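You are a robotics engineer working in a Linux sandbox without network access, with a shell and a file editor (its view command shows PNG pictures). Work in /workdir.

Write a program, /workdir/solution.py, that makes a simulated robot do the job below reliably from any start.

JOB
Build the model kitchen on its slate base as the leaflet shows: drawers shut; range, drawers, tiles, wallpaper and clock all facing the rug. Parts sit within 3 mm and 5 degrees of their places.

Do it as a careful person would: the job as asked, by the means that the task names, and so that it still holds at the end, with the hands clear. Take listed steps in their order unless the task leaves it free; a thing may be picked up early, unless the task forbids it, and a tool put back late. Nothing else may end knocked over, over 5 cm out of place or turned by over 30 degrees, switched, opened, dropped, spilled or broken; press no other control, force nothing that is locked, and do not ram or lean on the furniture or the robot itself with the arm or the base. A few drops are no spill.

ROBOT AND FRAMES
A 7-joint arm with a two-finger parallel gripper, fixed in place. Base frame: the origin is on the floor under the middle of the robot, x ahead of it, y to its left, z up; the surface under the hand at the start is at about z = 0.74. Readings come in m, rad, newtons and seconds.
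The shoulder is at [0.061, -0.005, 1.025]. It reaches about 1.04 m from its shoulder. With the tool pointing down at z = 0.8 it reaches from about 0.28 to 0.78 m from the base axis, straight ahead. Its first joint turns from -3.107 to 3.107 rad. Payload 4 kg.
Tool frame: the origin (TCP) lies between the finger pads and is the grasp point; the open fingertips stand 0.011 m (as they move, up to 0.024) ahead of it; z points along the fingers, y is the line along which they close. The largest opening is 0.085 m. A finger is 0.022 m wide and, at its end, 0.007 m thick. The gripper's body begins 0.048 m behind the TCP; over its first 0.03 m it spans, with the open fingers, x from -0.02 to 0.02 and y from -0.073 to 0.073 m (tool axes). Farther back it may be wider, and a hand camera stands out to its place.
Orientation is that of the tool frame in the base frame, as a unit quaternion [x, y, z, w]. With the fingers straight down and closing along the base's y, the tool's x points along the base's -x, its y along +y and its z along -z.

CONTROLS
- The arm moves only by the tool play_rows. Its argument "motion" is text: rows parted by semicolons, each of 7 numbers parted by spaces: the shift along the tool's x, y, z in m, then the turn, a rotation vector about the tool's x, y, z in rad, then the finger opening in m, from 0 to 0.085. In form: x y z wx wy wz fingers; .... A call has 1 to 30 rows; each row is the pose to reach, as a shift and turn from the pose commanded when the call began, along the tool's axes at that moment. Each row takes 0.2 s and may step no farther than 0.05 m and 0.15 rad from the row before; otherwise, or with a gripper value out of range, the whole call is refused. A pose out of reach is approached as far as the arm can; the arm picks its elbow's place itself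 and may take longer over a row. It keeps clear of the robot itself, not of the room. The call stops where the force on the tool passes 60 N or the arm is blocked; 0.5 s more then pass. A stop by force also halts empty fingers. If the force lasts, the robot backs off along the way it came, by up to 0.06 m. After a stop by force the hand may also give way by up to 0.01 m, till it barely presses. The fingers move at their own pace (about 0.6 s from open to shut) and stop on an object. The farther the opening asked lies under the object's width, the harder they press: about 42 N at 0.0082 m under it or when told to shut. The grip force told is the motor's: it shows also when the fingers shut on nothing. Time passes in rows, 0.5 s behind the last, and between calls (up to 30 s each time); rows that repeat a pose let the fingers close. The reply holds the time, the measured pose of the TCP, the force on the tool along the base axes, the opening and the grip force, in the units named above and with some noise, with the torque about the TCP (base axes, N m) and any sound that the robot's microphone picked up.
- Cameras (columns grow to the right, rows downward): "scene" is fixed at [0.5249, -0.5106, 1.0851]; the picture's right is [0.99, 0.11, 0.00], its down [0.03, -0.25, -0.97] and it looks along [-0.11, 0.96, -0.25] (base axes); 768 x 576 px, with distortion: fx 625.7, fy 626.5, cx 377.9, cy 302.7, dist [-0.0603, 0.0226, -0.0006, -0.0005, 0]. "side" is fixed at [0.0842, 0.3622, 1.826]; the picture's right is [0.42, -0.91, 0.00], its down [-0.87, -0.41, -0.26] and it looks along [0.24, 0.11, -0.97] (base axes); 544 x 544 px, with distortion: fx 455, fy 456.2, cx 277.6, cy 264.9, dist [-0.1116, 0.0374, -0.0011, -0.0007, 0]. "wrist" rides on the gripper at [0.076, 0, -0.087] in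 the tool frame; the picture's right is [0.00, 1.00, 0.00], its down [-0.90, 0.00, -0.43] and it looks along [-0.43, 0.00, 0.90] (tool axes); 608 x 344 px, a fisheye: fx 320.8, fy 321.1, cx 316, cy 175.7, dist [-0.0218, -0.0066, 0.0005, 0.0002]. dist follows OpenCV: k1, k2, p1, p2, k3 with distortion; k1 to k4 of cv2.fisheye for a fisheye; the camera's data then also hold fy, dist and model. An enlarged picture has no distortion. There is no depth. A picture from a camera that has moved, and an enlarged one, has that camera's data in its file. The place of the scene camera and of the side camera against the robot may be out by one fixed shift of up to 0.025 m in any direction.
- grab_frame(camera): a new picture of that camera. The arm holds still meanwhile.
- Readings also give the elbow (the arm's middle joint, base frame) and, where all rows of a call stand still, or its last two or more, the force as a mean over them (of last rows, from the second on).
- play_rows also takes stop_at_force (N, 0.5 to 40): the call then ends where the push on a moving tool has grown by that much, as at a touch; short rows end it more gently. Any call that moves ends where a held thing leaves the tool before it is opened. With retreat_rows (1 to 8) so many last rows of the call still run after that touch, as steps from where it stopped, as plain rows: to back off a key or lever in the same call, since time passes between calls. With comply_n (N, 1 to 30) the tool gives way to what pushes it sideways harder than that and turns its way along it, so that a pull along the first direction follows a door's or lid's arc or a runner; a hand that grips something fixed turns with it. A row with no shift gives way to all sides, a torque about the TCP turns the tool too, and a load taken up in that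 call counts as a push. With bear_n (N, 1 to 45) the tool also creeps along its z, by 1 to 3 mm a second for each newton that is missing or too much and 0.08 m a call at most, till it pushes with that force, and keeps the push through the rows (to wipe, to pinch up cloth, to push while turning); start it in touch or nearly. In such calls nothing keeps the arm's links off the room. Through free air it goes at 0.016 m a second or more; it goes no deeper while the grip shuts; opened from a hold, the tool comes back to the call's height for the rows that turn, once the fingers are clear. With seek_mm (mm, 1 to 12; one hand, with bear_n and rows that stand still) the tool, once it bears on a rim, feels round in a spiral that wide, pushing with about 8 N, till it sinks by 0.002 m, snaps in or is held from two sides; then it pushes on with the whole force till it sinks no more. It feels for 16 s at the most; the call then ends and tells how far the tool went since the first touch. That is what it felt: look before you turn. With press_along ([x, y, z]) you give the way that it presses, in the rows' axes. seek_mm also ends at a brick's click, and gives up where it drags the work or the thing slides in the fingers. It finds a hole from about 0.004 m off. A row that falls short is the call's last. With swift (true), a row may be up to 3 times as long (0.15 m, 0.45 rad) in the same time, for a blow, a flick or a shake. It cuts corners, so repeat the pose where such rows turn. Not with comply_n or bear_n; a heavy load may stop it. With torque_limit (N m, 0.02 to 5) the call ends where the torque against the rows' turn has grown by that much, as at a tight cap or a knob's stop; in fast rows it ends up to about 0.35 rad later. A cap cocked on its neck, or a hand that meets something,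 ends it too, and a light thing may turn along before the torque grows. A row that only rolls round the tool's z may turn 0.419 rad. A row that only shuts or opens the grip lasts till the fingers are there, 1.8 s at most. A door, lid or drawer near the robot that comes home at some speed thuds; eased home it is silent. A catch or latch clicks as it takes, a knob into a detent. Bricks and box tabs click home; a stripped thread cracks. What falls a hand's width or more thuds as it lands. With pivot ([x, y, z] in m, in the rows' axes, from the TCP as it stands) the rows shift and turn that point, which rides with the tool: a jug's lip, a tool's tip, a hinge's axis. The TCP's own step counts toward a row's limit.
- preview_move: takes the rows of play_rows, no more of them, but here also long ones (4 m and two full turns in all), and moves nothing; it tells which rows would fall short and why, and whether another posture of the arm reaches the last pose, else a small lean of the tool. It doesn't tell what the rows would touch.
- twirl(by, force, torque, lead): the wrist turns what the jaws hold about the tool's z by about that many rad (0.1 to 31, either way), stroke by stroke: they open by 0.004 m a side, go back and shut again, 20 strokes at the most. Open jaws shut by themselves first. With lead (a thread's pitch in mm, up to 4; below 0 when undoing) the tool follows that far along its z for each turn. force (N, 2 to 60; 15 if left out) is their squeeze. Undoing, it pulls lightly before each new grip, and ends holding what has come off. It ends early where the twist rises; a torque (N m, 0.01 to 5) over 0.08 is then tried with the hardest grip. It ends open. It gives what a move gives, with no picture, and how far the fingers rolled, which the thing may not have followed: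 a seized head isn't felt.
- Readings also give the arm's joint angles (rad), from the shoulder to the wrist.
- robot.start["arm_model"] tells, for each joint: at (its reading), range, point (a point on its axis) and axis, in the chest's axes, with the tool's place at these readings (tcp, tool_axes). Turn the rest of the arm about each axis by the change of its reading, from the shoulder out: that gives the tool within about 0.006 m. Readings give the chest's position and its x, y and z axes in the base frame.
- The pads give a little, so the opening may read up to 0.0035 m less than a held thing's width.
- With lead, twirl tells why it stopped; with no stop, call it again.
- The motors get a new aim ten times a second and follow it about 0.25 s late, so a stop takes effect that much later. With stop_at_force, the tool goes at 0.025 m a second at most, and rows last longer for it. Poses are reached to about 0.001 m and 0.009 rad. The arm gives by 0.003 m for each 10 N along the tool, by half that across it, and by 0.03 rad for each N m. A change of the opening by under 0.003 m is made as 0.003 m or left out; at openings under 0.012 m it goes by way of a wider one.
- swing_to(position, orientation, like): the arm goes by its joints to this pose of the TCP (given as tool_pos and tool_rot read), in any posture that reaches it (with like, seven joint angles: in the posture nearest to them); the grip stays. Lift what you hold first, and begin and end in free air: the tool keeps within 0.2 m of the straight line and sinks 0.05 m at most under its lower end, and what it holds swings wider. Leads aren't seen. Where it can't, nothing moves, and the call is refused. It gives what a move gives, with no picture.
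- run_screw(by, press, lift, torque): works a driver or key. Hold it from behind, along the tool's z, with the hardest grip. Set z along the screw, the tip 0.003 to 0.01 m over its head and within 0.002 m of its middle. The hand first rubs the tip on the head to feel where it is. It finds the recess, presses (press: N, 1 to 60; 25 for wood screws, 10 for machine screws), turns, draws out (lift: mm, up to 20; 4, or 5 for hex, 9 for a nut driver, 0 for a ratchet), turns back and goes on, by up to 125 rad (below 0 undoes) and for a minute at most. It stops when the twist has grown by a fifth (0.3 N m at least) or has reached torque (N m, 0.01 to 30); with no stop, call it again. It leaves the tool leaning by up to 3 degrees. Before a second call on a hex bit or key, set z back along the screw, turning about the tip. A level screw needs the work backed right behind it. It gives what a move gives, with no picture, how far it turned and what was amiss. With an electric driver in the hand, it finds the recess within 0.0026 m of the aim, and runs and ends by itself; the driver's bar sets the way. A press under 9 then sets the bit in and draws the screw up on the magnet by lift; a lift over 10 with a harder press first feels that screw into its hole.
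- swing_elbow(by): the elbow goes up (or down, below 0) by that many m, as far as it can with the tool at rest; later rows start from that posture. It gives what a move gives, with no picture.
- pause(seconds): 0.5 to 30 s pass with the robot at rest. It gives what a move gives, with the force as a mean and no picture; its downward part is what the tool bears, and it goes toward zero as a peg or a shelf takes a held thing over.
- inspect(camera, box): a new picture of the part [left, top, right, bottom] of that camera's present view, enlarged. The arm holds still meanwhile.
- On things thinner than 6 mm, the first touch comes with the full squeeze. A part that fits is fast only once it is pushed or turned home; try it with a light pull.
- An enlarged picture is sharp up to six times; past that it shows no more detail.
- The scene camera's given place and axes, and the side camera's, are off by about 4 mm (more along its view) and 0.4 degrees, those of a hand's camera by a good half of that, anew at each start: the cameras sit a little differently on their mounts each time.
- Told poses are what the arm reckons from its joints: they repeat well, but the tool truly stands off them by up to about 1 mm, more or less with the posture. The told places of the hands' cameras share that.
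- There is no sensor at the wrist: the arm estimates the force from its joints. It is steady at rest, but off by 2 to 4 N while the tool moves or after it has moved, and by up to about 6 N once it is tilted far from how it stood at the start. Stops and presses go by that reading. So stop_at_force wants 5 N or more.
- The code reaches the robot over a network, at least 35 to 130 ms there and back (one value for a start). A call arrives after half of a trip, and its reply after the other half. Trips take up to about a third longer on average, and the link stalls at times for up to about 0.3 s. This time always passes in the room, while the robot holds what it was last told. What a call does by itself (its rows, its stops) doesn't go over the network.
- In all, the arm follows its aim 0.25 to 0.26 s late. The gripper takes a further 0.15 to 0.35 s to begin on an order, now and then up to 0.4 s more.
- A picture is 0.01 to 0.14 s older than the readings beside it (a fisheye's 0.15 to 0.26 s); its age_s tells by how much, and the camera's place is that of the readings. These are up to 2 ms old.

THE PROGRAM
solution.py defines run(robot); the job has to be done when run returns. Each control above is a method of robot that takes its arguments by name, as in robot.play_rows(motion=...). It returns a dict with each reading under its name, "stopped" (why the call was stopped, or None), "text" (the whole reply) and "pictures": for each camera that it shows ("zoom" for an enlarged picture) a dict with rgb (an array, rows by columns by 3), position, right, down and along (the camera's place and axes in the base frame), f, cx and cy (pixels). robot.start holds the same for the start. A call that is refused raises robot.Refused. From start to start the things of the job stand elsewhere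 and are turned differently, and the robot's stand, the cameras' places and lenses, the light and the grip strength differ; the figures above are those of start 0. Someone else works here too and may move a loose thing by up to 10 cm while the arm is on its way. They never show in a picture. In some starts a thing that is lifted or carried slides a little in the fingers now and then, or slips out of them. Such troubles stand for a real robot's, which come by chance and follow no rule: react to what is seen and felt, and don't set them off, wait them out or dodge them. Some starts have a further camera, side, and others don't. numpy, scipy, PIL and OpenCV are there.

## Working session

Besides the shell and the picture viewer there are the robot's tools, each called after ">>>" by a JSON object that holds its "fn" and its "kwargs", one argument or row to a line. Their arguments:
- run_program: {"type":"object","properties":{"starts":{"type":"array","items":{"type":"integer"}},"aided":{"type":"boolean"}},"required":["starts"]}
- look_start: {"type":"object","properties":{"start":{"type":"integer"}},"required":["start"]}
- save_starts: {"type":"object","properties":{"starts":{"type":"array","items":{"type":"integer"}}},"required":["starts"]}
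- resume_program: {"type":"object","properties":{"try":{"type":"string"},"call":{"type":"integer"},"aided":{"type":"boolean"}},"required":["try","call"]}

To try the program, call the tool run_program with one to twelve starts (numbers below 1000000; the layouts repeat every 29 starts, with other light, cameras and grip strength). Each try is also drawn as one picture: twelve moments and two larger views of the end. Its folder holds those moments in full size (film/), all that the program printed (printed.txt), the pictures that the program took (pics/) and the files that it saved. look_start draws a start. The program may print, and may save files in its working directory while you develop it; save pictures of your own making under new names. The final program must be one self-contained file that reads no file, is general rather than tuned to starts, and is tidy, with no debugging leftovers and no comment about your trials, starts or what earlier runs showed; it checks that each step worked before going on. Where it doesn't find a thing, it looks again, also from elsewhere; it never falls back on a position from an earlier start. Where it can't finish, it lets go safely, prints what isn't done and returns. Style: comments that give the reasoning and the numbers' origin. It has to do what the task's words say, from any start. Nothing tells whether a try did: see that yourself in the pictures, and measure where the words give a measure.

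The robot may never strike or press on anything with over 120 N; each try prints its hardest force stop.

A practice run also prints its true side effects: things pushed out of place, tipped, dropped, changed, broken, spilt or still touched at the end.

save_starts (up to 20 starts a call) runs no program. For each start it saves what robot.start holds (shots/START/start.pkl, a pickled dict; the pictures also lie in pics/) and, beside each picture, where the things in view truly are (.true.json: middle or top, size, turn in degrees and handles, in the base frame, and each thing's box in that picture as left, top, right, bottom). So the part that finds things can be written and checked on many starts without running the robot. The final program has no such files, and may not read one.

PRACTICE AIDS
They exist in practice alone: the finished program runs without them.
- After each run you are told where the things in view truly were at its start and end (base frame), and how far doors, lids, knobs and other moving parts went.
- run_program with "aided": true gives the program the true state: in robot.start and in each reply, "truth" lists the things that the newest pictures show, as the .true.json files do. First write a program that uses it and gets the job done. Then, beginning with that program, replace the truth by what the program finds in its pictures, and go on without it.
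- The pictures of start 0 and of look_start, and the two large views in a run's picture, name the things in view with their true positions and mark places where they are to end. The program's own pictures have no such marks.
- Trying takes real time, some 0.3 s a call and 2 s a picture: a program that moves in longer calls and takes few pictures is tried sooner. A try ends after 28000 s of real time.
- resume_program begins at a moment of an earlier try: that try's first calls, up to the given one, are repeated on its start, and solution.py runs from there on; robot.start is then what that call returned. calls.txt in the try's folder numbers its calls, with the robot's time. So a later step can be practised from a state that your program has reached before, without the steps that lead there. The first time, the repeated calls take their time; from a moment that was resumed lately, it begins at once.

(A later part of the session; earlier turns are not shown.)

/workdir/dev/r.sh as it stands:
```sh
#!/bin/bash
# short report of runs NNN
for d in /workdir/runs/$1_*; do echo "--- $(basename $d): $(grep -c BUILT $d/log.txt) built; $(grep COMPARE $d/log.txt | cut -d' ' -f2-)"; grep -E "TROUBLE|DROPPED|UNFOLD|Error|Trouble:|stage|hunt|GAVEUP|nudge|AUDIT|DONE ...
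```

>>> {"fn": "run_program", "kwargs": {
  "starts": [0,4,6,10,15,16,17,18,19,20]
}}

```text
start 0: the program ran to its end; ended at 2277 s after 1701 calls; force stops 0; side effects: none; picture: runs/047_start0/film.png
truly, at the start (base frame, m): model range middle [0.253, 0.615, 0.778], turned -35.0 degrees; model hotplate lid middle [0.015, 0.649, 0.746], turned 38.0 degrees; model hotplate lid middle [0.074, 0.616, 0.746], turned 36.0 degrees; model scone board middle [0.518, 0.253, 0.749], turned -68.0 degrees; model unit carcass middle [0.241, 0.397, 0.776], turned -46.0 degrees; model worktop middle [0.138, 0.57, 0.744], turned -47.0 degrees; model drawer middle [0.59, 0.284, 0.749], turned 74.0 degrees; model drawer middle [0.618, 0.111, 0.749], turned 102.0 degrees; model drawer middle [0.42, 0.243, 0.749], turned 126.0 degrees; model unit carcass middle [0.111, 0.703, 0.776], turned -15.0 degrees; model worktop middle [0.187, 0.502, 0.744], turned -49.0 degrees; model drawer middle [0.349, 0.29, 0.749], turned 132.0 degrees; model drawer middle [0.674, 0.328, 0.749], turned 104.0 degrees; model drawer middle [0.602, 0.428, 0.749], turned 71.0 degrees; model tile panel middle [0.332, 0.76, 0.81], turned -26.0 degrees; model wallpaper wall middle [0.351, 0.8, 0.843], turned -26.0 degrees
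truly, at the end (base frame, m): model range middle [0.406, 0.448, 0.8], turned -45.0 degrees; model hotplate lid middle [0.437, 0.416, 0.84], turned 68.0 degrees; model hotplate lid middle [0.41, 0.444, 0.84], turned 36.0 degrees; model scone board middle [0.376, 0.478, 0.843], turned 21.0 degrees; model unit carcass middle [0.339, 0.518, 0.798], turned -45.0 degrees; model worktop middle [0.474, 0.38, 0.835], turned -45.0 degrees; model drawer middle [0.336, 0.516, 0.78], turned -45.0 degrees; model drawer middle [0.473, 0.378, 0.819], turned -45.0 degrees; model drawer middle [0.473, 0.378, 0.799], turned -45.0 degrees; model unit carcass middle [0.476, 0.381, 0.798], turned -45.0 degrees; model worktop middle [0.338, 0.516, 0.835], turned -45.0 degrees; model drawer middle [0.474, 0.378, 0.78], turned -45.0 degrees; model drawer middle [0.336, 0.515, 0.819], turned -45.0 degrees; model drawer middle [0.336, 0.516, 0.799], turned -45.0 degrees; model tile panel middle [0.427, 0.469, 0.81], turned -45.0 degrees; model wallpaper wall middle [0.442, 0.483, 0.843], turned -45.0 degrees

start 4: the program ran to its end; ended at 3564 s after 2396 calls; force stops 0; side effects: none; picture: runs/047_start4/film.png
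truly, at the start (base frame, m): model range middle [0.353, 0.567, 0.778], turned -46.0 degrees; model hotplate lid middle [0.185, 0.539, 0.746], turned -133.0 degrees; model hotplate lid middle [0.231, 0.435, 0.746], turned 75.0 degrees; model scone board middle [0.733, 0.265, 0.749], turned 146.0 degrees; model unit carcass middle [0.267, 0.502, 0.776], turned -12.0 degrees; model worktop middle [0.324, 0.328, 0.744], turned -146.0 degrees; model drawer middle [0.537, 0.152, 0.749], turned -46.0 degrees; model drawer middle [0.378, 0.254, 0.749], turned 89.0 degrees; model drawer middle [0.579, 0.215, 0.749], turned -75.0 degrees; model unit carcass middle [0.474, 0.717, 0.776], turned -117.0 degrees; model worktop middle [0.176, 0.637, 0.744], turned -55.0 degrees; model drawer middle [0.835, 0.215, 0.749], turned 120.0 degrees; model drawer middle [0.762, 0.098, 0.749], turned 141.0 degrees; model drawer middle [0.65, 0.122, 0.749], turned 86.0 degrees; model tile panel middle [0.377, 0.642, 0.81], turned -44.0 degrees; model wallpaper wall middle [0.409, 0.674, 0.843], turned -44.0 degrees
truly, at the end (base frame, m): model range middle [0.477, 0.377, 0.8], turned -45.0 degrees; model hotplate lid middle [0.48, 0.373, 0.84], turned 151.0 degrees; model hotplate lid middle [0.509, 0.345, 0.84], turned -30.0 degrees; model scone board middle [0.447, 0.407, 0.843], turned 117.0 degrees; model unit carcass middle [0.41, 0.447, 0.798], turned -45.0 degrees; model worktop middle [0.545, 0.309, 0.835], turned 135.0 degrees; model drawer middle [0.407, 0.444, 0.78], turned -45.0 degrees; model drawer middle [0.408, 0.444, 0.799], turned -45.0 degrees; model drawer middle [0.544, 0.308, 0.799], turned -45.0 degrees; model unit carcass middle [0.547, 0.31, 0.798], turned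 -45.0 degrees; model worktop middle [0.408, 0.446, 0.835], turned -45.0 degrees; model drawer middle [0.544, 0.307, 0.819], turned -45.0 degrees; model drawer middle [0.408, 0.444, 0.819], turned -45.0 degrees; model drawer middle [0.543, 0.308, 0.78], turned -45.0 degrees; model tile panel middle [0.498, 0.399, 0.81], turned -45.0 degrees; model wallpaper wall middle [0.51, 0.41, 0.843], turned -45.0 degrees

start 6: the program ran to its end; ended at 2265 s after 1650 calls; force stops 0; side effects: none; picture: runs/047_start6/film.png
truly, at the start (base frame, m): model range middle [0.177, 0.675, 0.778], turned -27.0 degrees; model hotplate lid middle [0.075, 0.636, 0.746], turned 75.0 degrees; model hotplate lid middle [0.026, 0.563, 0.746], turned -53.0 degrees; model scone board middle [0.586, 0.399, 0.749], turned -102.0 degrees; model unit carcass middle [0.082, 0.76, 0.776], turned -61.0 degrees; model worktop middle [0.27, 0.286, 0.744], turned -75.0 degrees; model drawer middle [0.423, 0.253, 0.749], turned -175.0 degrees; model drawer middle [0.498, 0.339, 0.749], turned -178.0 degrees; model drawer middle [0.496, 0.082, 0.749], turned -116.0 degrees; model unit carcass middle [0.127, 0.574, 0.776], turned -55.0 degrees; model worktop middle [0.15, 0.428, 0.744], turned -24.0 degrees; model drawer middle [0.592, 0.16, 0.749], turned 64.0 degrees; model drawer middle [0.504, 0.195, 0.749], turned -125.0 degrees; model drawer middle [0.617, 0.256, 0.749], turned 166.0 degrees; model tile panel middle [0.284, 0.759, 0.81], turned -27.0 degrees; model wallpaper wall middle [0.305, 0.799, 0.843], turned -27.0 degrees
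truly, at the end (base frame, m): model range middle [0.335, 0.448, 0.8], turned -45.0 degrees; model hotplate lid middle [0.34, 0.444, 0.84], turned 75.0 degrees; model hotplate lid middle [0.367, 0.416, 0.84], turned -24.0 degrees; model scone board middle [0.306, 0.478, 0.843], turned -27.0 degrees; model unit carcass middle [0.405, 0.381, 0.798], turned -45.0 degrees; model worktop middle [0.404, 0.38, 0.835], turned -45.0 degrees; model drawer middle [0.402, 0.378, 0.799], turned -45.0 degrees; model drawer middle [0.402, 0.377, 0.819], turned -45.0 degrees; model drawer middle [0.265, 0.515, 0.78], turned -46.0 degrees; model unit carcass middle [0.268, 0.518, 0.798], turned -46.0 degrees; model worktop middle [0.267, 0.517, 0.835], turned -45.0 degrees; model drawer middle [0.402, 0.378, 0.78], turned -46.0 degrees; model drawer middle [0.265, 0.515, 0.799], turned -46.0 degrees; model drawer middle [0.265, 0.516, 0.819], turned -46.0 degrees; model tile panel middle [0.357, 0.469, 0.81], turned -45.0 degrees; model wallpaper wall middle [0.37, 0.484, 0.843], turned -45.0 degrees

start 10: the program ran to its end; ended at 1111 s after 770 calls; force stops 0; side effects: none; picture: runs/047_start10/film.png
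truly, at the start (base frame, m): model range middle [0.488, 0.26, 0.778], turned -86.0 degrees; model hotplate lid middle [0.422, 0.304, 0.746], turned -65.0 degrees; model hotplate lid middle [0.591, 0.45, 0.746], turned 95.0 degrees; model scone board middle [0.448, -0.165, 0.749], turned -71.0 degrees; model unit carcass middle [0.366, 0.449, 0.776], turned 8.0 degrees; model worktop middle [0.451, 0.42, 0.744], turned 74.0 degrees; model drawer middle [0.374, -0.145, 0.749], turned 178.0 degrees; model drawer middle [0.476, -0.272, 0.749], turned -73.0 degrees; model drawer middle [0.347, 0.095, 0.749], turned -180.0 degrees; model unit carcass middle [0.778, 0.202, 0.776], turned 100.0 degrees; model worktop middle [0.349, 0.277, 0.744], turned 76.0 degrees; model drawer middle [0.362, -0.236, 0.749], turned -73.0 degrees; model drawer middle [0.4, -0.367, 0.749], turned 41.0 degrees; model drawer middle [0.634, -0.284, 0.749], turned -113.0 degrees; model tile panel middle [0.583, 0.293, 0.81], turned -96.0 degrees; model wallpaper wall middle [0.627, 0.288, 0.843], turned -96.0 degrees
truly, at the end (base frame, m): model range middle [0.488, 0.26, 0.778], turned -86.0 degrees; model hotplate lid middle [0.422, 0.304, 0.746], turned -65.0 degrees; model hotplate lid middle [0.591, 0.45, 0.746], turned 95.0 degrees; model scone board middle [0.448, -0.165, 0.749], turned -71.0 degrees; model unit carcass middle [0.506, 0.127, 0.798], turned -90.0 degrees; model worktop middle [0.451, 0.42, 0.744], turned 74.0 degrees; model drawer middle [0.481, -0.067, 0.78], turned -90.0 degrees; model drawer middle [0.502, 0.126, 0.799], turned -90.0 degrees; model drawer middle [0.347, 0.095, 0.749], turned -180.0 degrees; model unit carcass middle [0.506, -0.067, 0.798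], turned -90.0 degrees; model worktop middle [0.349, 0.277, 0.744], turned 76.0 degrees; model drawer middle [0.502, 0.127, 0.819], turned -90.0 degrees; model drawer middle [0.4, -0.367, 0.749], turned 41.0 degrees; model drawer middle [0.502, 0.128, 0.78], turned -90.0 degrees; model tile panel middle [0.583, 0.293, 0.81], turned -96.0 degrees; model wallpaper wall middle [0.627, 0.288, 0.843], turned -96.0 degrees

start 15: the program ran to its end; ended at 2427 s after 1807 calls; force stops 0; side effects: none; picture: runs/047_start15/film.png
truly, at the start (base frame, m): model range middle [0.501, 0.61, 0.778], turned 164.0 degrees; model hotplate lid middle [0.257, 0.331, 0.746], turned -137.0 degrees; model hotplate lid middle [0.197, 0.348, 0.746], turned -22.0 degrees; model scone board middle [0.679, 0.202, 0.749], turned 141.0 degrees; model unit carcass middle [0.23, 0.569, 0.776], turned -24.0 degrees; model worktop middle [0.16, 0.425, 0.744], turned 68.0 degrees; model drawer middle [0.539, 0.041, 0.749], turned 26.0 degrees; model drawer middle [0.651, -0.11, 0.749], turned -101.0 degrees; model drawer middle [0.721, 0.092, 0.749], turned 51.0 degrees; model unit carcass middle [0.319, 0.357, 0.776], turned -37.0 degrees; model worktop middle [0.276, 0.441, 0.744], turned -99.0 degrees; model drawer middle [0.388, 0.123, 0.749], turned -99.0 degrees; model drawer middle [0.652, 0.13, 0.749], turned 64.0 degrees; model drawer middle [0.703, -0.011, 0.749], turned 29.0 degrees; model tile panel middle [0.368, 0.488, 0.81], turned -54.0 degrees; model wallpaper wall middle [0.404, 0.515, 0.843], turned -54.0 degrees
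truly, at the end (base frame, m): model range middle [0.476, 0.236, 0.8], turned -45.0 degrees; model hotplate lid middle [0.48, 0.232, 0.84], turned -167.0 degrees; model hotplate lid middle [0.507, 0.205, 0.84], turned -112.0 degrees; model scone board middle [0.447, 0.266, 0.843], turned 96.0 degrees; model unit carcass middle [0.546, 0.169, 0.798], turned -45.0 degrees; model worktop middle [0.545, 0.168, 0.835], turned 135.0 degrees; model drawer middle [0.407, 0.303, 0.799], turned -45.0 degrees; model drawer middle [0.407, 0.303, 0.78], turned -45.0 degrees; model drawer middle [0.544, 0.166, 0.819], turned -45.0 degrees; model unit carcass middle [0.41, 0.306, 0.798], turned -45.0 degrees; model worktop middle [0.408, 0.305, 0.835], turned -45.0 degrees; model drawer middle [0.406, 0.304, 0.819], turned -45.0 degrees; model drawer middle [0.544, 0.166, 0.799], turned -45.0 degrees; model drawer middle [0.544, 0.166, 0.78], turned -45.0 degrees; model tile panel middle [0.498, 0.257, 0.81], turned -45.0 degrees; model wallpaper wall middle [0.512, 0.271, 0.843], turned -45.0 degrees

start 16: the program ran to its end; ended at 4085 s after 2737 calls; force stops 0; side effects: none; picture: runs/047_start16/film.png
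truly, at the start (base frame, m): model range middle [0.234, 0.692, 0.778], turned -44.0 degrees; model hotplate lid middle [-0.014, 0.677, 0.746], turned -121.0 degrees; model hotplate lid middle [0.113, 0.742, 0.746], turned -94.0 degrees; model scone board middle [0.663, 0.209, 0.749], turned -62.0 degrees; model unit carcass middle [0.187, 0.601, 0.776], turned -53.0 degrees; model worktop middle [0.044, 0.614, 0.744], turned 88.0 degrees; model drawer middle [0.471, 0.304, 0.749], turned 145.0 degrees; model drawer middle [0.33, 0.312, 0.749], turned -177.0 degrees; model drawer middle [0.544, 0.389, 0.749], turned 83.0 degrees; model unit carcass middle [0.24, 0.402, 0.776], turned 56.0 degrees; model worktop middle [0.181, 0.463, 0.744], turned -143.0 degrees; model drawer middle [0.55, 0.122, 0.749], turned 167.0 degrees; model drawer middle [0.512, 0.213, 0.749], turned 23.0 degrees; model drawer middle [0.687, 0.347, 0.749], turned -64.0 degrees; model tile panel middle [0.241, 0.786, 0.81], turned -41.0 degrees; model wallpaper wall middle [0.271, 0.819, 0.843], turned -41.0 degrees
truly, at the end (base frame, m): model range middle [0.37, 0.483, 0.8], turned -45.0 degrees; model hotplate lid middle [0.375, 0.478, 0.84], turned -122.0 degrees; model hotplate lid middle [0.403, 0.45, 0.84], turned -64.0 degrees; model scone board middle [0.341, 0.513, 0.843], turned 28.0 degrees; model unit carcass middle [0.304, 0.554, 0.798], turned -45.0 degrees; model worktop middle [0.302, 0.552, 0.835], turned -45.0 degrees; model drawer middle [0.438, 0.413, 0.819], turned -45.0 degrees; model drawer middle [0.438, 0.414, 0.78], turned -45.0 degrees; model drawer middle [0.438, 0.413, 0.799], turned -45.0 degrees; model unit carcass middle [0.441, 0.417, 0.798], turned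 -45.0 degrees; model worktop middle [0.439, 0.415, 0.835], turned 135.0 degrees; model drawer middle [0.3, 0.551, 0.819], turned -45.0 degrees; model drawer middle [0.301, 0.55, 0.799], turned -45.0 degrees; model drawer middle [0.3, 0.551, 0.78], turned -45.0 degrees; model tile panel middle [0.392, 0.505, 0.81], turned -45.0 degrees; model wallpaper wall middle [0.065, 0.719, 0.838], turned -49.0 degrees

start 17: the program ran to its end; ended at 2361 s after 1650 calls; force stops 0; side effects: none; picture: runs/047_start17/film.png
truly, at the start (base frame, m): model range middle [0.141, 0.641, 0.778], turned -56.0 degrees; model hotplate lid middle [-0.039, 0.716, 0.746], turned -61.0 degrees; model hotplate lid middle [0.049, 0.738, 0.746], turned -105.0 degrees; model scone board middle [0.537, 0.317, 0.749], turned 46.0 degrees; model unit carcass middle [0.065, 0.576, 0.776], turned -18.0 degrees; model worktop middle [-0.03, 0.542, 0.744], turned -29.0 degrees; model drawer middle [0.196, 0.319, 0.749], turned -51.0 degrees; model drawer middle [0.333, 0.249, 0.749], turned -33.0 degrees; model drawer middle [0.45, 0.223, 0.749], turned -63.0 degrees; model unit carcass middle [0.12, 0.383, 0.776], turned -42.0 degrees; model worktop middle [0.064, 0.456, 0.744], turned -37.0 degrees; model drawer middle [0.393, 0.115, 0.749], turned -67.0 degrees; model drawer middle [0.529, 0.163, 0.749], turned -111.0 degrees; model drawer middle [0.428, 0.323, 0.749], turned 68.0 degrees; model tile panel middle [0.162, 0.752, 0.81], turned -56.0 degrees; model wallpaper wall middle [0.199, 0.777, 0.843], turned -56.0 degrees
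truly, at the end (base frame, m): model range middle [0.264, 0.448, 0.8], turned -45.0 degrees; model hotplate lid middle [0.296, 0.416, 0.84], turned -61.0 degrees; model hotplate lid middle [0.269, 0.444, 0.84], turned -86.0 degrees; model scone board middle [0.235, 0.478, 0.843], turned -179.0 degrees; model unit carcass middle [0.334, 0.382, 0.798], turned -45.0 degrees; model worktop middle [0.333, 0.38, 0.835], turned -45.0 degrees; model drawer middle [0.331, 0.379, 0.819], turned -45.0 degrees; model drawer middle [0.331, 0.379, 0.799], turned -45.0 degrees; model drawer middle [0.194, 0.516, 0.78], turned -45.0 degrees; model unit carcass middle [0.197, 0.518, 0.798], turned -45.0 degrees; model worktop middle [0.196, 0.517, 0.835], turned -45.0 degrees; model drawer middle [0.195, 0.515, 0.819], turned -45.0 degrees; model drawer middle [0.194, 0.516, 0.799], turned -45.0 degrees; model drawer middle [0.332, 0.378, 0.78], turned -45.0 degrees; model tile panel middle [0.286, 0.47, 0.81], turned -45.0 degrees; model wallpaper wall middle [0.299, 0.484, 0.843], turned -45.0 degrees

start 18: the program ran to its end; ended at 3080 s after 2024 calls; force stops 0; side effects: none; picture: runs/047_start18/film.png
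truly, at the start (base frame, m): model range middle [0.201, 0.646, 0.778], turned -69.0 degrees; model hotplate lid middle [0.127, 0.727, 0.746], turned -146.0 degrees; model hotplate lid middle [0.037, 0.493, 0.746], turned 121.0 degrees; model scone board middle [0.6, 0.328, 0.749], turned -129.0 degrees; model unit carcass middle [0.109, 0.591, 0.776], turned -148.0 degrees; model worktop middle [0.013, 0.646, 0.744], turned -12.0 degrees; model drawer middle [0.289, 0.271, 0.749], turned -57.0 degrees; model drawer middle [0.497, 0.209, 0.749], turned -74.0 degrees; model drawer middle [0.53, 0.105, 0.749], turned -76.0 degrees; model unit carcass middle [0.115, 0.469, 0.776], turned -74.0 degrees; model worktop middle [0.201, 0.376, 0.744], turned -176.0 degrees; model drawer middle [0.403, 0.242, 0.749], turned 142.0 degrees; model drawer middle [0.518, 0.35, 0.749], turned 72.0 degrees; model drawer middle [0.586, 0.4, 0.749], turned -143.0 degrees; model tile panel middle [0.265, 0.747, 0.81], turned -52.0 degrees; model wallpaper wall middle [0.3, 0.775, 0.843], turned -52.0 degrees
truly, at the end (base frame, m): model range middle [0.334, 0.448, 0.8], turned -45.0 degrees; model hotplate lid middle [0.367, 0.416, 0.84], turned -116.0 degrees; model hotplate lid middle [0.339, 0.443, 0.84], turned 122.0 degrees; model scone board middle [0.305, 0.478, 0.843], turned -39.0 degrees; model unit carcass middle [0.405, 0.381, 0.798], turned -45.0 degrees; model worktop middle [0.267, 0.517, 0.835], turned -45.0 degrees; model drawer middle [0.266, 0.515, 0.819], turned -45.0 degrees; model drawer middle [0.266, 0.515, 0.799], turned -45.0 degrees; model drawer middle [0.266, 0.514, 0.78], turned -45.0 degrees; model unit carcass middle [0.269, 0.518, 0.798],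 turned -45.0 degrees; model worktop middle [0.404, 0.38, 0.835], turned 135.0 degrees; model drawer middle [0.402, 0.378, 0.78], turned -45.0 degrees; model drawer middle [0.403, 0.378, 0.799], turned -45.0 degrees; model drawer middle [0.402, 0.378, 0.819], turned -45.0 degrees; model tile panel middle [0.357, 0.469, 0.81], turned -45.0 degrees; model wallpaper wall middle [0.298, 0.774, 0.843], turned -52.0 degrees

start 19: the program ran to its end; ended at 2788 s after 1960 calls; force stops 0; side effects: none; picture: runs/047_start19/film.png
truly, at the start (base frame, m): model range middle [0.072, 0.557, 0.778], turned 101.0 degrees; model hotplate lid middle [0.3, 0.737, 0.746], turned -32.0 degrees; model hotplate lid middle [0.09, 0.754, 0.746], turned 1.0 degrees; model scone board middle [0.472, 0.29, 0.749], turned 110.0 degrees; model unit carcass middle [0.002, 0.673, 0.776], turned 124.0 degrees; model worktop middle [-0.084, 0.613, 0.744], turned -116.0 degrees; model drawer middle [0.511, 0.139, 0.749], turned -18.0 degrees; model drawer middle [0.529, 0.36, 0.749], turned -64.0 degrees; model drawer middle [0.603, 0.303, 0.749], turned -75.0 degrees; model unit carcass middle [0.047, 0.432, 0.776], turned 48.0 degrees; model worktop middle [0.133, 0.36, 0.744], turned -147.0 degrees; model drawer middle [0.432, 0.068, 0.749], turned 64.0 degrees; model drawer middle [0.29, 0.217, 0.749], turned 50.0 degrees; model drawer middle [0.537, 0.242, 0.749], turned -45.0 degrees; model tile panel middle [0.198, 0.653, 0.81], turned -47.0 degrees; model wallpaper wall middle [0.231, 0.683, 0.843], turned -47.0 degrees
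truly, at the end (base frame, m): model range middle [0.3, 0.412, 0.8], turned -45.0 degrees; model hotplate lid middle [0.332, 0.381, 0.84], turned -47.0 degrees; model hotplate lid middle [0.304, 0.408, 0.84], turned -134.0 degrees; model scone board middle [0.27, 0.443, 0.843], turned -161.0 degrees; model unit carcass middle [0.37, 0.346, 0.798], turned -45.0 degrees; model worktop middle [0.368, 0.344, 0.835], turned 135.0 degrees; model drawer middle [0.23, 0.479, 0.799], turned -45.0 degrees; model drawer middle [0.366, 0.343, 0.819], turned -45.0 degrees; model drawer middle [0.367, 0.342, 0.78], turned -45.0 degrees; model unit carcass middle [0.233, 0.483, 0.798], turned -45.0 degrees; model worktop middle [0.231, 0.481, 0.835], turned 135.0 degrees; model drawer middle [0.23, 0.479, 0.819], turned -45.0 degrees; model drawer middle [0.366, 0.343, 0.799], turned -45.0 degrees; model drawer middle [0.23, 0.48, 0.78], turned -45.0 degrees; model tile panel middle [0.321, 0.435, 0.81], turned -45.0 degrees; model wallpaper wall middle [0.335, 0.449, 0.843], turned -45.0 degrees

start 20: the program ran to its end; ended at 2341 s after 1697 calls; force stops 0; side effects: none; picture: runs/047_start20/film.png
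truly, at the start (base frame, m): model range middle [0.172, 0.525, 0.778], turned 3.0 degrees; model hotplate lid middle [0.075, 0.431, 0.746], turned 166.0 degrees; model hotplate lid middle [0.271, 0.784, 0.746], turned 36.0 degrees; model scone board middle [0.574, 0.216, 0.749], turned -140.0 degrees; model unit carcass middle [0.43, 0.692, 0.776], turned 155.0 degrees; model worktop middle [0.04, 0.575, 0.744], turned 2.0 degrees; model drawer middle [0.307, 0.203, 0.749], turned -173.0 degrees; model drawer middle [0.427, 0.166, 0.749], turned 65.0 degrees; model drawer middle [0.499, 0.262, 0.749], turned -20.0 degrees; model unit carcass middle [0.09, 0.669, 0.776], turned -108.0 degrees; model worktop middle [0.144, 0.367, 0.744], turned -48.0 degrees; model drawer middle [0.453, 0.045, 0.749], turned 152.0 degrees; model drawer middle [0.75, 0.23, 0.749], turned -132.0 degrees; model drawer middle [0.65, 0.225, 0.749], turned 142.0 degrees; model tile panel middle [0.25, 0.611, 0.81], turned -45.0 degrees; model wallpaper wall middle [0.282, 0.642, 0.843], turned -45.0 degrees
truly, at the end (base frame, m): model range middle [0.335, 0.376, 0.8], turned -45.0 degrees; model hotplate lid middle [0.339, 0.372, 0.84], turned 166.0 degrees; model hotplate lid middle [0.367, 0.344, 0.84], turned -158.0 degrees; model scone board middle [0.305, 0.407, 0.843], turned -65.0 degrees; model unit carcass middle [0.405, 0.31, 0.798], turned -44.0 degrees; model worktop middle [0.266, 0.446, 0.835], turned -45.0 degrees; model drawer middle [0.4, 0.306, 0.799], turned -44.0 degrees; model drawer middle [0.265, 0.444, 0.799], turned -45.0 degrees; model drawer middle [0.265, 0.445, 0.78], turned -45.0 degrees; model unit carcass middle [0.268, 0.448, 0.798], turned -45.0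 degrees; model worktop middle [0.403, 0.308, 0.835], turned -45.0 degrees; model drawer middle [0.265, 0.444, 0.819], turned -45.0 degrees; model drawer middle [0.402, 0.307, 0.819], turned -44.0 degrees; model drawer middle [0.401, 0.306, 0.78], turned -44.0 degrees; model tile panel middle [0.356, 0.399, 0.81], turned -45.0 degrees; model wallpaper wall middle [0.371, 0.413, 0.843], turned -45.0 degrees
```

```bash
cd /workdir; dev/r.sh 047 120 | grep -v UNFOLD
```

```text
--- 047_start0: 20 built; COMPARE []
[622] stage drawer 0.39 [ 0. 0. -1.] 0 [ 0. -0. 1.] [0. 0. 1.]
[751] stage drawer 0.37 [ 0. 0. -1.] 0 [ 0. -0. 1.] [0. 0. 1.]
[873] stage drawer 0.37 [ 0. 0. -1.] 0 [ 0. -0. 1.] [0. 0. 1.]
[2262] DONE
--- 047_start10: 5 built; COMPARE []
[365] stage carcass 0.33 [ 0. -0.26 -0.97] 0 [-0. -0. 1.] [0. 0. 1.]
[785] TROUBLE the arm stopped (short of its aim)
[791] TROUBLE the arm stopped (short of its aim)
[798] TROUBLE the arm stopped (short of its aim)
[926] TROUBLE the arm stopped (short of its aim)
[933] TROUBLE the arm stopped (short of its aim)
[939] TROUBLE the arm stopped (short of its aim)
[945] TROUBLE the arm stopped (short of its aim)
[1087] TROUBLE the arm stopped (short of its aim)
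[1095] TROUBLE the arm stopped (short of its aim)
[1101] TROUBLE the arm stopped (short of its aim)
[1107] TROUBLE the arm stopped (short of its aim)
<run_path>.Trouble: the arm stopped (short of its aim)
--- 047_start15: 20 built; COMPARE []
[911] TROUBLE the worktop has been moved
[1477] TROUBLE the mantel stuck on its way in
[1571] TROUBLE the mantel stuck on its way in
[2412] DONE
--- 047_start16: 19 built; COMPARE []
[844] TROUBLE SLIP
[845] DROPPED worktop at [-219.05 -42.05 -9.3 ]
[887] hunt#146 worktop 0.83 -> 0.86 [-234.71 -41.07 -18.2 ] up [-0. 0. 1.]
[1656] TROUBLE SLIP
[1658] DROPPED clock at [352.76 83.91 2.17]
[1696] hunt#305 clock 0.50 -> 0.48 [342.48 87.81 -15.48] up [-0. -1. -0.04]
[1722] hunt#308 clock 0.48 -> 0.47 [342.62 87.82 -15.48] up [ 0. -1. -0.04]
[1749] hunt#311 clock 0.35 -> 0.43 [413.45 53.98 -2.49] up [ 0.13 -0.01 0.99]
[1792] hunt#318 clock 0.43 -> 0.36 [456.77 242.71 -4.53] up [ 0. -0. 1.]
[1838] hunt#321 clock 0.31 -> 0.29 [415.76 -85.39 -8.09] up [-0.98 -0.11 0.14]
[1863] hunt#324 clock 0.27 -> 0.25 [555.82 35.16 -4.36] up [ 0.87 0.44 -0.23]
[2055] hunt#349 clock 0.65 -> 0.52 [ 94.76 41.41 136.08] up [-0.48 0.01 -0.88]
[2079] hunt#352 clock 0.64 -> 0.51 [ 65.73 44.31 137.92] up [ 0.07 0.29 -0.95]
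[2106] hunt#355 clock 0.49 -> 0.43 [-96.49 47.85 138.57] up [-0.95 0.25 -0.2 ]
[2130] TROUBLE the clock has been moved
[2216] hunt#372 clock 0.50 -> 0.46 [ 88.35 39.52 137.25] up [-0.37 -0.47 -0.8 ]
[2238] hunt#375 clock 0.50 -> 0.47 [ 3.3 42.66 138.36] up [ 0.17 -0.29 -0.94]
[2270] hunt#378 clock 0.48 -> 0.46 [ 20.21 -43.26 6.46] up [ 0.02 0.99 -0.1 ]
[2496] hunt#409 clock 0.63 -> 0.57 [-86.56 38. 135.76] up [-0.01 0.06 -1. ]
[2523] hunt#412 clock 0.61 -> 0.50 [ 52.95 39.33 136.27] up [-0.98 0.02 -0.2 ]
[2547] hunt#415 clock 0.52 -> 0.49 [-44.21 37.78 144.49] up [ 0.02 0.05 -1. ]
[2574] TROUBLE the clock has been moved
[2637] hunt#426 clock 0.69 -> 0.56 [ 87.71 40.5 137.38] up [ 0.01 -0.42 -0.91]
[2660] hunt#429 clock 0.56 -> 0.41 [ -8.9 16.82 129.84] up [-0.06 0.54 0.84]
[2682] hunt#432 clock 0.55 -> 0.50 [ 32.43 39.72 135.35] up [-0.03 0.49 -0.87]
[2910] TROUBLE the clock has been moved
[2965] hunt#451 clock 0.66 -> 0.55 [ 63.24 38.46 148.06] up [-0.13 0.18 0.98]
[2988] hunt#454 clock 0.62 -> 0.52 [ 3.57 38.06 128.94] up [-0. 1. -0.04]
[3008] hunt#457 clock 0.60 -> 0.51 [ 32.57 40.61 135.7 ] up [-0.13 0.46 -0.88]
[3028] TROUBLE the clock has been moved
[3112] hunt#474 clock 0.50 -> 0.42 [ 63.22 44.73 144.95] up [0.08 0.07 0.99]
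[3131] hunt#477 clock 0.49 -> 0.45 [-42.13 39.45 128.21] up [ 0.06 1. -0.04]
[3152] hunt#480 clock 0.47 -> 0.43 [-40.5 40.19 128.18] up [-0.17 0.98 -0.05]
[3363] hunt#511 clock 0.52 -> 0.42 [-96.93 30.2 138.46] up [ 0.05 -0.11 -0.99]
[3386] hunt#514 clock 0.52 -> 0.46 [ 79.23 38.42 132.76] up [ 1. -0.01 0.02]
[3424] hunt#517 clock 0.47 -> 0.47 [342.06 88.29 -15.48] up [-0. -1. -0.04]
[3441] stage clock 1.06 [ 0. 0.64 -0.77] 0 [ 0. -1. -0.04] [0. 0. 1.]
[3871] TROUBLE the wallpaper wall keeps sliding in the fingers
[3913] TROUBLE the wallpaper wall does not show in the fingers
[3979] TROUBLE the wallpaper wall does not show in the fingers
[3991] TROUBLE the wallpaper wall does not show in the fingers
[4010] TROUBLE the wallpaper wall does not show in the fingers
[4042] TROUBLE the wallpaper wall does not show in the fingers
[4062] TROUBLE the wallpaper wall does not show in the fingers
<run_path>.Trouble: the wallpaper wall does not show in the fingers
SystemError: dev abort
--- 047_start17: 20 built; COMPARE []
[328] TROUBLE the carcass has been moved
[2342] DONE
--- 047_start18: 16 built; COMPARE []
[1564] TROUBLE SLIP
[1565] DROPPED plant at [-64.39 43.89 171.4 ]
[1613] hunt#266 plant 0.62 -> 0.48 [ 35.1 14.16 127.87] up [ 0. -0.91 -0.42]
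[1627] hunt#269 plant 0.57 -> 0.46 [ 11.7 24.92 135.08] up [-0. -0.53 0.85]
[1650] hunt#272 plant 0.57 -> 0.52 [-68.08 151.35 -5.2 ] up [-0. -0.25 0.97]
[1716] hunt#279 plant 0.66 -> 0.48 [ 6.69 11.2 91.91] up [-0. -0.99 0.11]
[1736] hunt#282 plant 0.57 -> 0.40 [42.54 13.04 99.81] up [-0. -0.08 -1. ]
[1756] hunt#285 plant 0.50 -> 0.37 [-64.39 43.89 171.4 ] up [-0. 0. 1.]
[1937] hunt#310 plant 0.56 -> 0.28 [ 2.19 15.12 85.62] up [-0. -1. -0.08]
[1957] hunt#313 plant 0.54 -> 0.42 [-524.49 -71.42 17.5 ] up [-0. 0. 1.]
[1981] hunt#316 plant 0.53 -> 0.49 [-57.53 152.06 -11.36] up [ 0. -1. 0.06]
[2000] TROUBLE the plant has been moved
[2053] TROUBLE the plant has been moved
[2349] TROUBLE the plant has been moved
[2409] TROUBLE the plant has been moved
[2465] TROUBLE the plant has been moved
[2527] TROUBLE the plant has been moved
[2794] TROUBLE the plant has been moved
[2855] TROUBLE the plant has been moved
[2918] TROUBLE the plant has been moved
[2973] hunt#402 plant 0.78 -> 0.85 [-66.34 142.38 -12.95] up [-0. -1. 0.07]
[2994] stage plant 0.26 [ 0. 1. -0.09] 0 [ 0. -1. 0.07] [ 0. -1. -0.08]
[3076] TROUBLE the plant has been moved
<run_path>.Trouble: the arm stopped (short of its aim)
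--- 047_start19: 20 built; COMPARE ['carc 1.7mm 180deg', 'draw 3.8mm -0deg']
[553] TROUBLE the carcass has been moved
[1268] TROUBLE SLIP
[1269] DROPPED worktop at [-374.37 -80.72 56.81]
[1306] hunt#171 worktop 0.79 -> 0.87 [-398.87 -103.51 -18.2 ] up [-0. 0. 1.]
[1803] TROUBLE the tile panel keeps sliding in the fingers
[2769] DONE
--- 047_start20: 20 built; COMPARE []
[372] stage carcass 0.73 [ 0. -0.42 -0.91] 0 [-0. 0. 1.] [0. 0. 1.]
[903] stage drawer 0.98 [ 0. 0.17 -0.98] 0 [ 0. -0. 1.] [0. 0. 1.]
[2319] DONE
--- 047_start4: 20 built; COMPARE []
[349] stage range 1.04 [ 0. 0. -1.] 0 [ 0. -0. 1.] [0. 0. 1.]
[388] swing rack 1 18.0 [124.83 -0.95 48.73] [-0.64 0.07 -0.76] 4.0
[439] group rack [((0.5), ([-3.75, -6.56, -0. ])), ((0.34), ([-24.36, -18.47, -0. ])), ((0.32), ([40.32, 6.25, -0. ]))]
[530] swing rack 1 -12.86760740627967 [125. 0. 48.93] [-0.64 0. -0.77] -0.0
[584] group rack [((0.55), ([ 3.66, 2.58, -0. ])), ((0.35), ([16.71, 59.91, -0. ])), ((0.28), ([-32.9, -29.3, -0. ])), (
[905] stage drawer 0.38 [ 0. 0. -1.] 0 [-0. -0. 1.] [0. 0. 1.]
[1111] TROUBLE SLIP
[1112] DROPPED worktop at [-375.43 -9.67 58.2 ]
[1165] hunt#188 worktop 0.79 -> 0.77 [-395.48 -15.97 -18.2 ] up [-0. 0. 1.]
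[1718] TROUBLE the mantel stuck on its way in
[1814] TROUBLE the mantel stuck on its way in
[2658] straighten wallpaper wall
[2884] straighten wallpaper wall
[3108] straighten wallpaper wall
[3329] straighten wallpaper wall
[3549] DONE
--- 047_start6: 20 built; COMPARE []
[856] TROUBLE the worktop has been moved
[2237] DONE
```

```bash
cd /workdir; wc -l src/*; cat dev/l.sh; dev/l.sh 047_start10 220 | tail -50
```

```text
[03:30] Run 045 (8 starts ALL run in parallel, 50 min; 2 cut off in take_stock - memory suspected, 3 GB). 8,11,2,3,13 complete; 6 failed (false 'mantel did not stay').
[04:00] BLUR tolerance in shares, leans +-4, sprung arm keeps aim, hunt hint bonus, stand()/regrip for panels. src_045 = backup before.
     8 src/0_head.txt
   182 src/a_geom.py
   161 src/b_arm.py
   313 src/c_view.py
   158 src/d_parts.py
   217 src/e_world.py
   142 src/f_find.py
   306 src/g_scout.py
   124 src/h_grasp.py
   349 src/i_hand.py
   192 src/j_build.py
   364 src/k_panel.py
   305 src/l_job.py
    15 src/m_run.py
  2836 total
#!/bin/bash
sed 's/np.float64//g; s/array//g' /workdir/runs/$1/log.txt | grep -v "REPLY out of reach\|  elbow\|  sides\|  rivals" | cut -c1-${2:-170}
[1080]   model#118 0.89 2171 [-0.37  0.72 -0.  ] 0.2
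[1080]   model#118 0.91 1519 [ 0.28 -0.02 -0.  ] 0.2
[1080]   model#118 0.93 2507 [-0.26  0.31 -0.  ] 0.2
[1080]   model#118 0.94 2664 [ 0.16 -0.04  0.  ] 0.2
[1080]   model#118 0.92 1525 [-0.47  0.7  -0.  ] 0.3
[1080]   model#118 0.92 2378 [ 0.28 -0.05  0.  ] 0.2
[1080]   fit#118 drawer 0.76 387 [ 0.01 -0.17  0.  ] -0.4 
[1080]   audit 4 drawe 0.94 388 [ 0.04 -0.05 -0.02] [-1.44  0.41  0.31] best 0.76 [0.22 0.34 0.  ] [ 0.   -0.    0.11]
[1080]   fit#118 drawer 0.87 374 [-2.52 -1.34  0.  ] 0.1 
[1080]   audit 3 drawe 0.23 217 [-0.76  2.19 -0.2 ] [ 0.2   0.11 -0.17] best 0.87 [0.58 0.41 0.  ] [ 0.   -0.    0.13]
[1080]   fit#118 drawer 0.83 382 [0.45 0.28 0.  ] 0.1 
[1080]   audit 2 drawe 0.93 383 [-0.69  0.01 -0.05] [-1.04  0.19  0.22] best 0.83 [-0.68  0.34  0.  ] [-0.    0.    0.25]
[1080]   fit#118 carcass 0.90 1973 [0.27 0.13 0.  ] 0.0 
[1080]   audit 1 carca 0.91 1975 [-0.09  0.18  0.11] [-0.18  0.07  0.02] best 0.91 [-0.1   0.18  0.12] [-0.18  0.07  0.02]
[1080] === 5 drawer
[1086]   short None [0.02 0.05] [-1.5 -1.2 -1.4]
[1087] STOP [-0.361, 0.499, 0.005, 2.527, -2.573, 0.401, -0.195] None [-0.18  0.37  0.8   0.09 -0.52 -2.96] ((0.01595974151439804), (0.05171443336417015))
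[1087] TROUBLE the arm stopped (short of its aim)
[1091] === 5 drawer
[1094]   short None [0.03 0.03] [-1.2  1.2 -2.1]
[1095] STOP [-0.593, 0.464, -0.335, 2.527, -3.056, 0.307, 0.241] None [-0.18  0.37  0.8   0.09 -0.52 -2.96] ((0.030455529920459943), (0.025568613573946044))
[1095] TROUBLE the arm stopped (short of its aim)
[1098] === 5 drawer
[1100]   short None [0.03 0.02] [-1.8 -1.1 -1.5]
[1101] STOP [-0.578, 0.454, -0.326, 2.531, -3.058, 0.309, 0.237] None [-0.18  0.37  0.8   0.09 -0.52 -2.96] ((0.03297448199891754), (0.01894552790443665))
[1101] TROUBLE the arm stopped (short of its aim)
[1104] === 5 drawer
[1106]   short None [0.03 0.02] [-0.4 -0.1 -1.4]
[1107] STOP [-0.562, 0.449, -0.316, 2.532, -3.074, 0.309, 0.241] None [-0.18  0.37  0.8   0.09 -0.52 -2.96] ((0.0330515073835067), (0.016273874760046905))
[1107] TROUBLE the arm stopped (short of its aim)
[1107] Traceback (most recent call last):
  File "solution.py", line 6, in run
    b.build_all(); log('DONE')
    ~~~~~~~~~~~^^
  File "/workdir/src/l_job.py", line 296, in build_all
    self.build(number)
    ~~~~~~~~~~^^^^^^^^
  File "/workdir/src/l_job.py", line 114, in build
    thing = self.adopt(place)
  File "/workdir/src/l_job.py", line 106, in adopt
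    self.push_shut(thing, place)
    ~~~~~~~~~~~~~~^^^^^^^^^^^^^^
  File "/workdir/src/j_build.py", line 179, in push_shut
    self.move([pose(apply(drawer.T, front) + out * 0.012 - corner, R)])
    ~~~~~~~~~^^^^^^^^^^^^^^^^^^^^^^^^^^^^^^^^^^^^^^^^^^^^^^^^^^^^^^^^^^
  File "/workdir/src/g_scout.py", line 43, in move
    raise Trouble(f"the arm stopped ({self.arm.stop})")
<run_path>.Trouble: the arm stopped (short of its aim)

[1111] CPU 61
```

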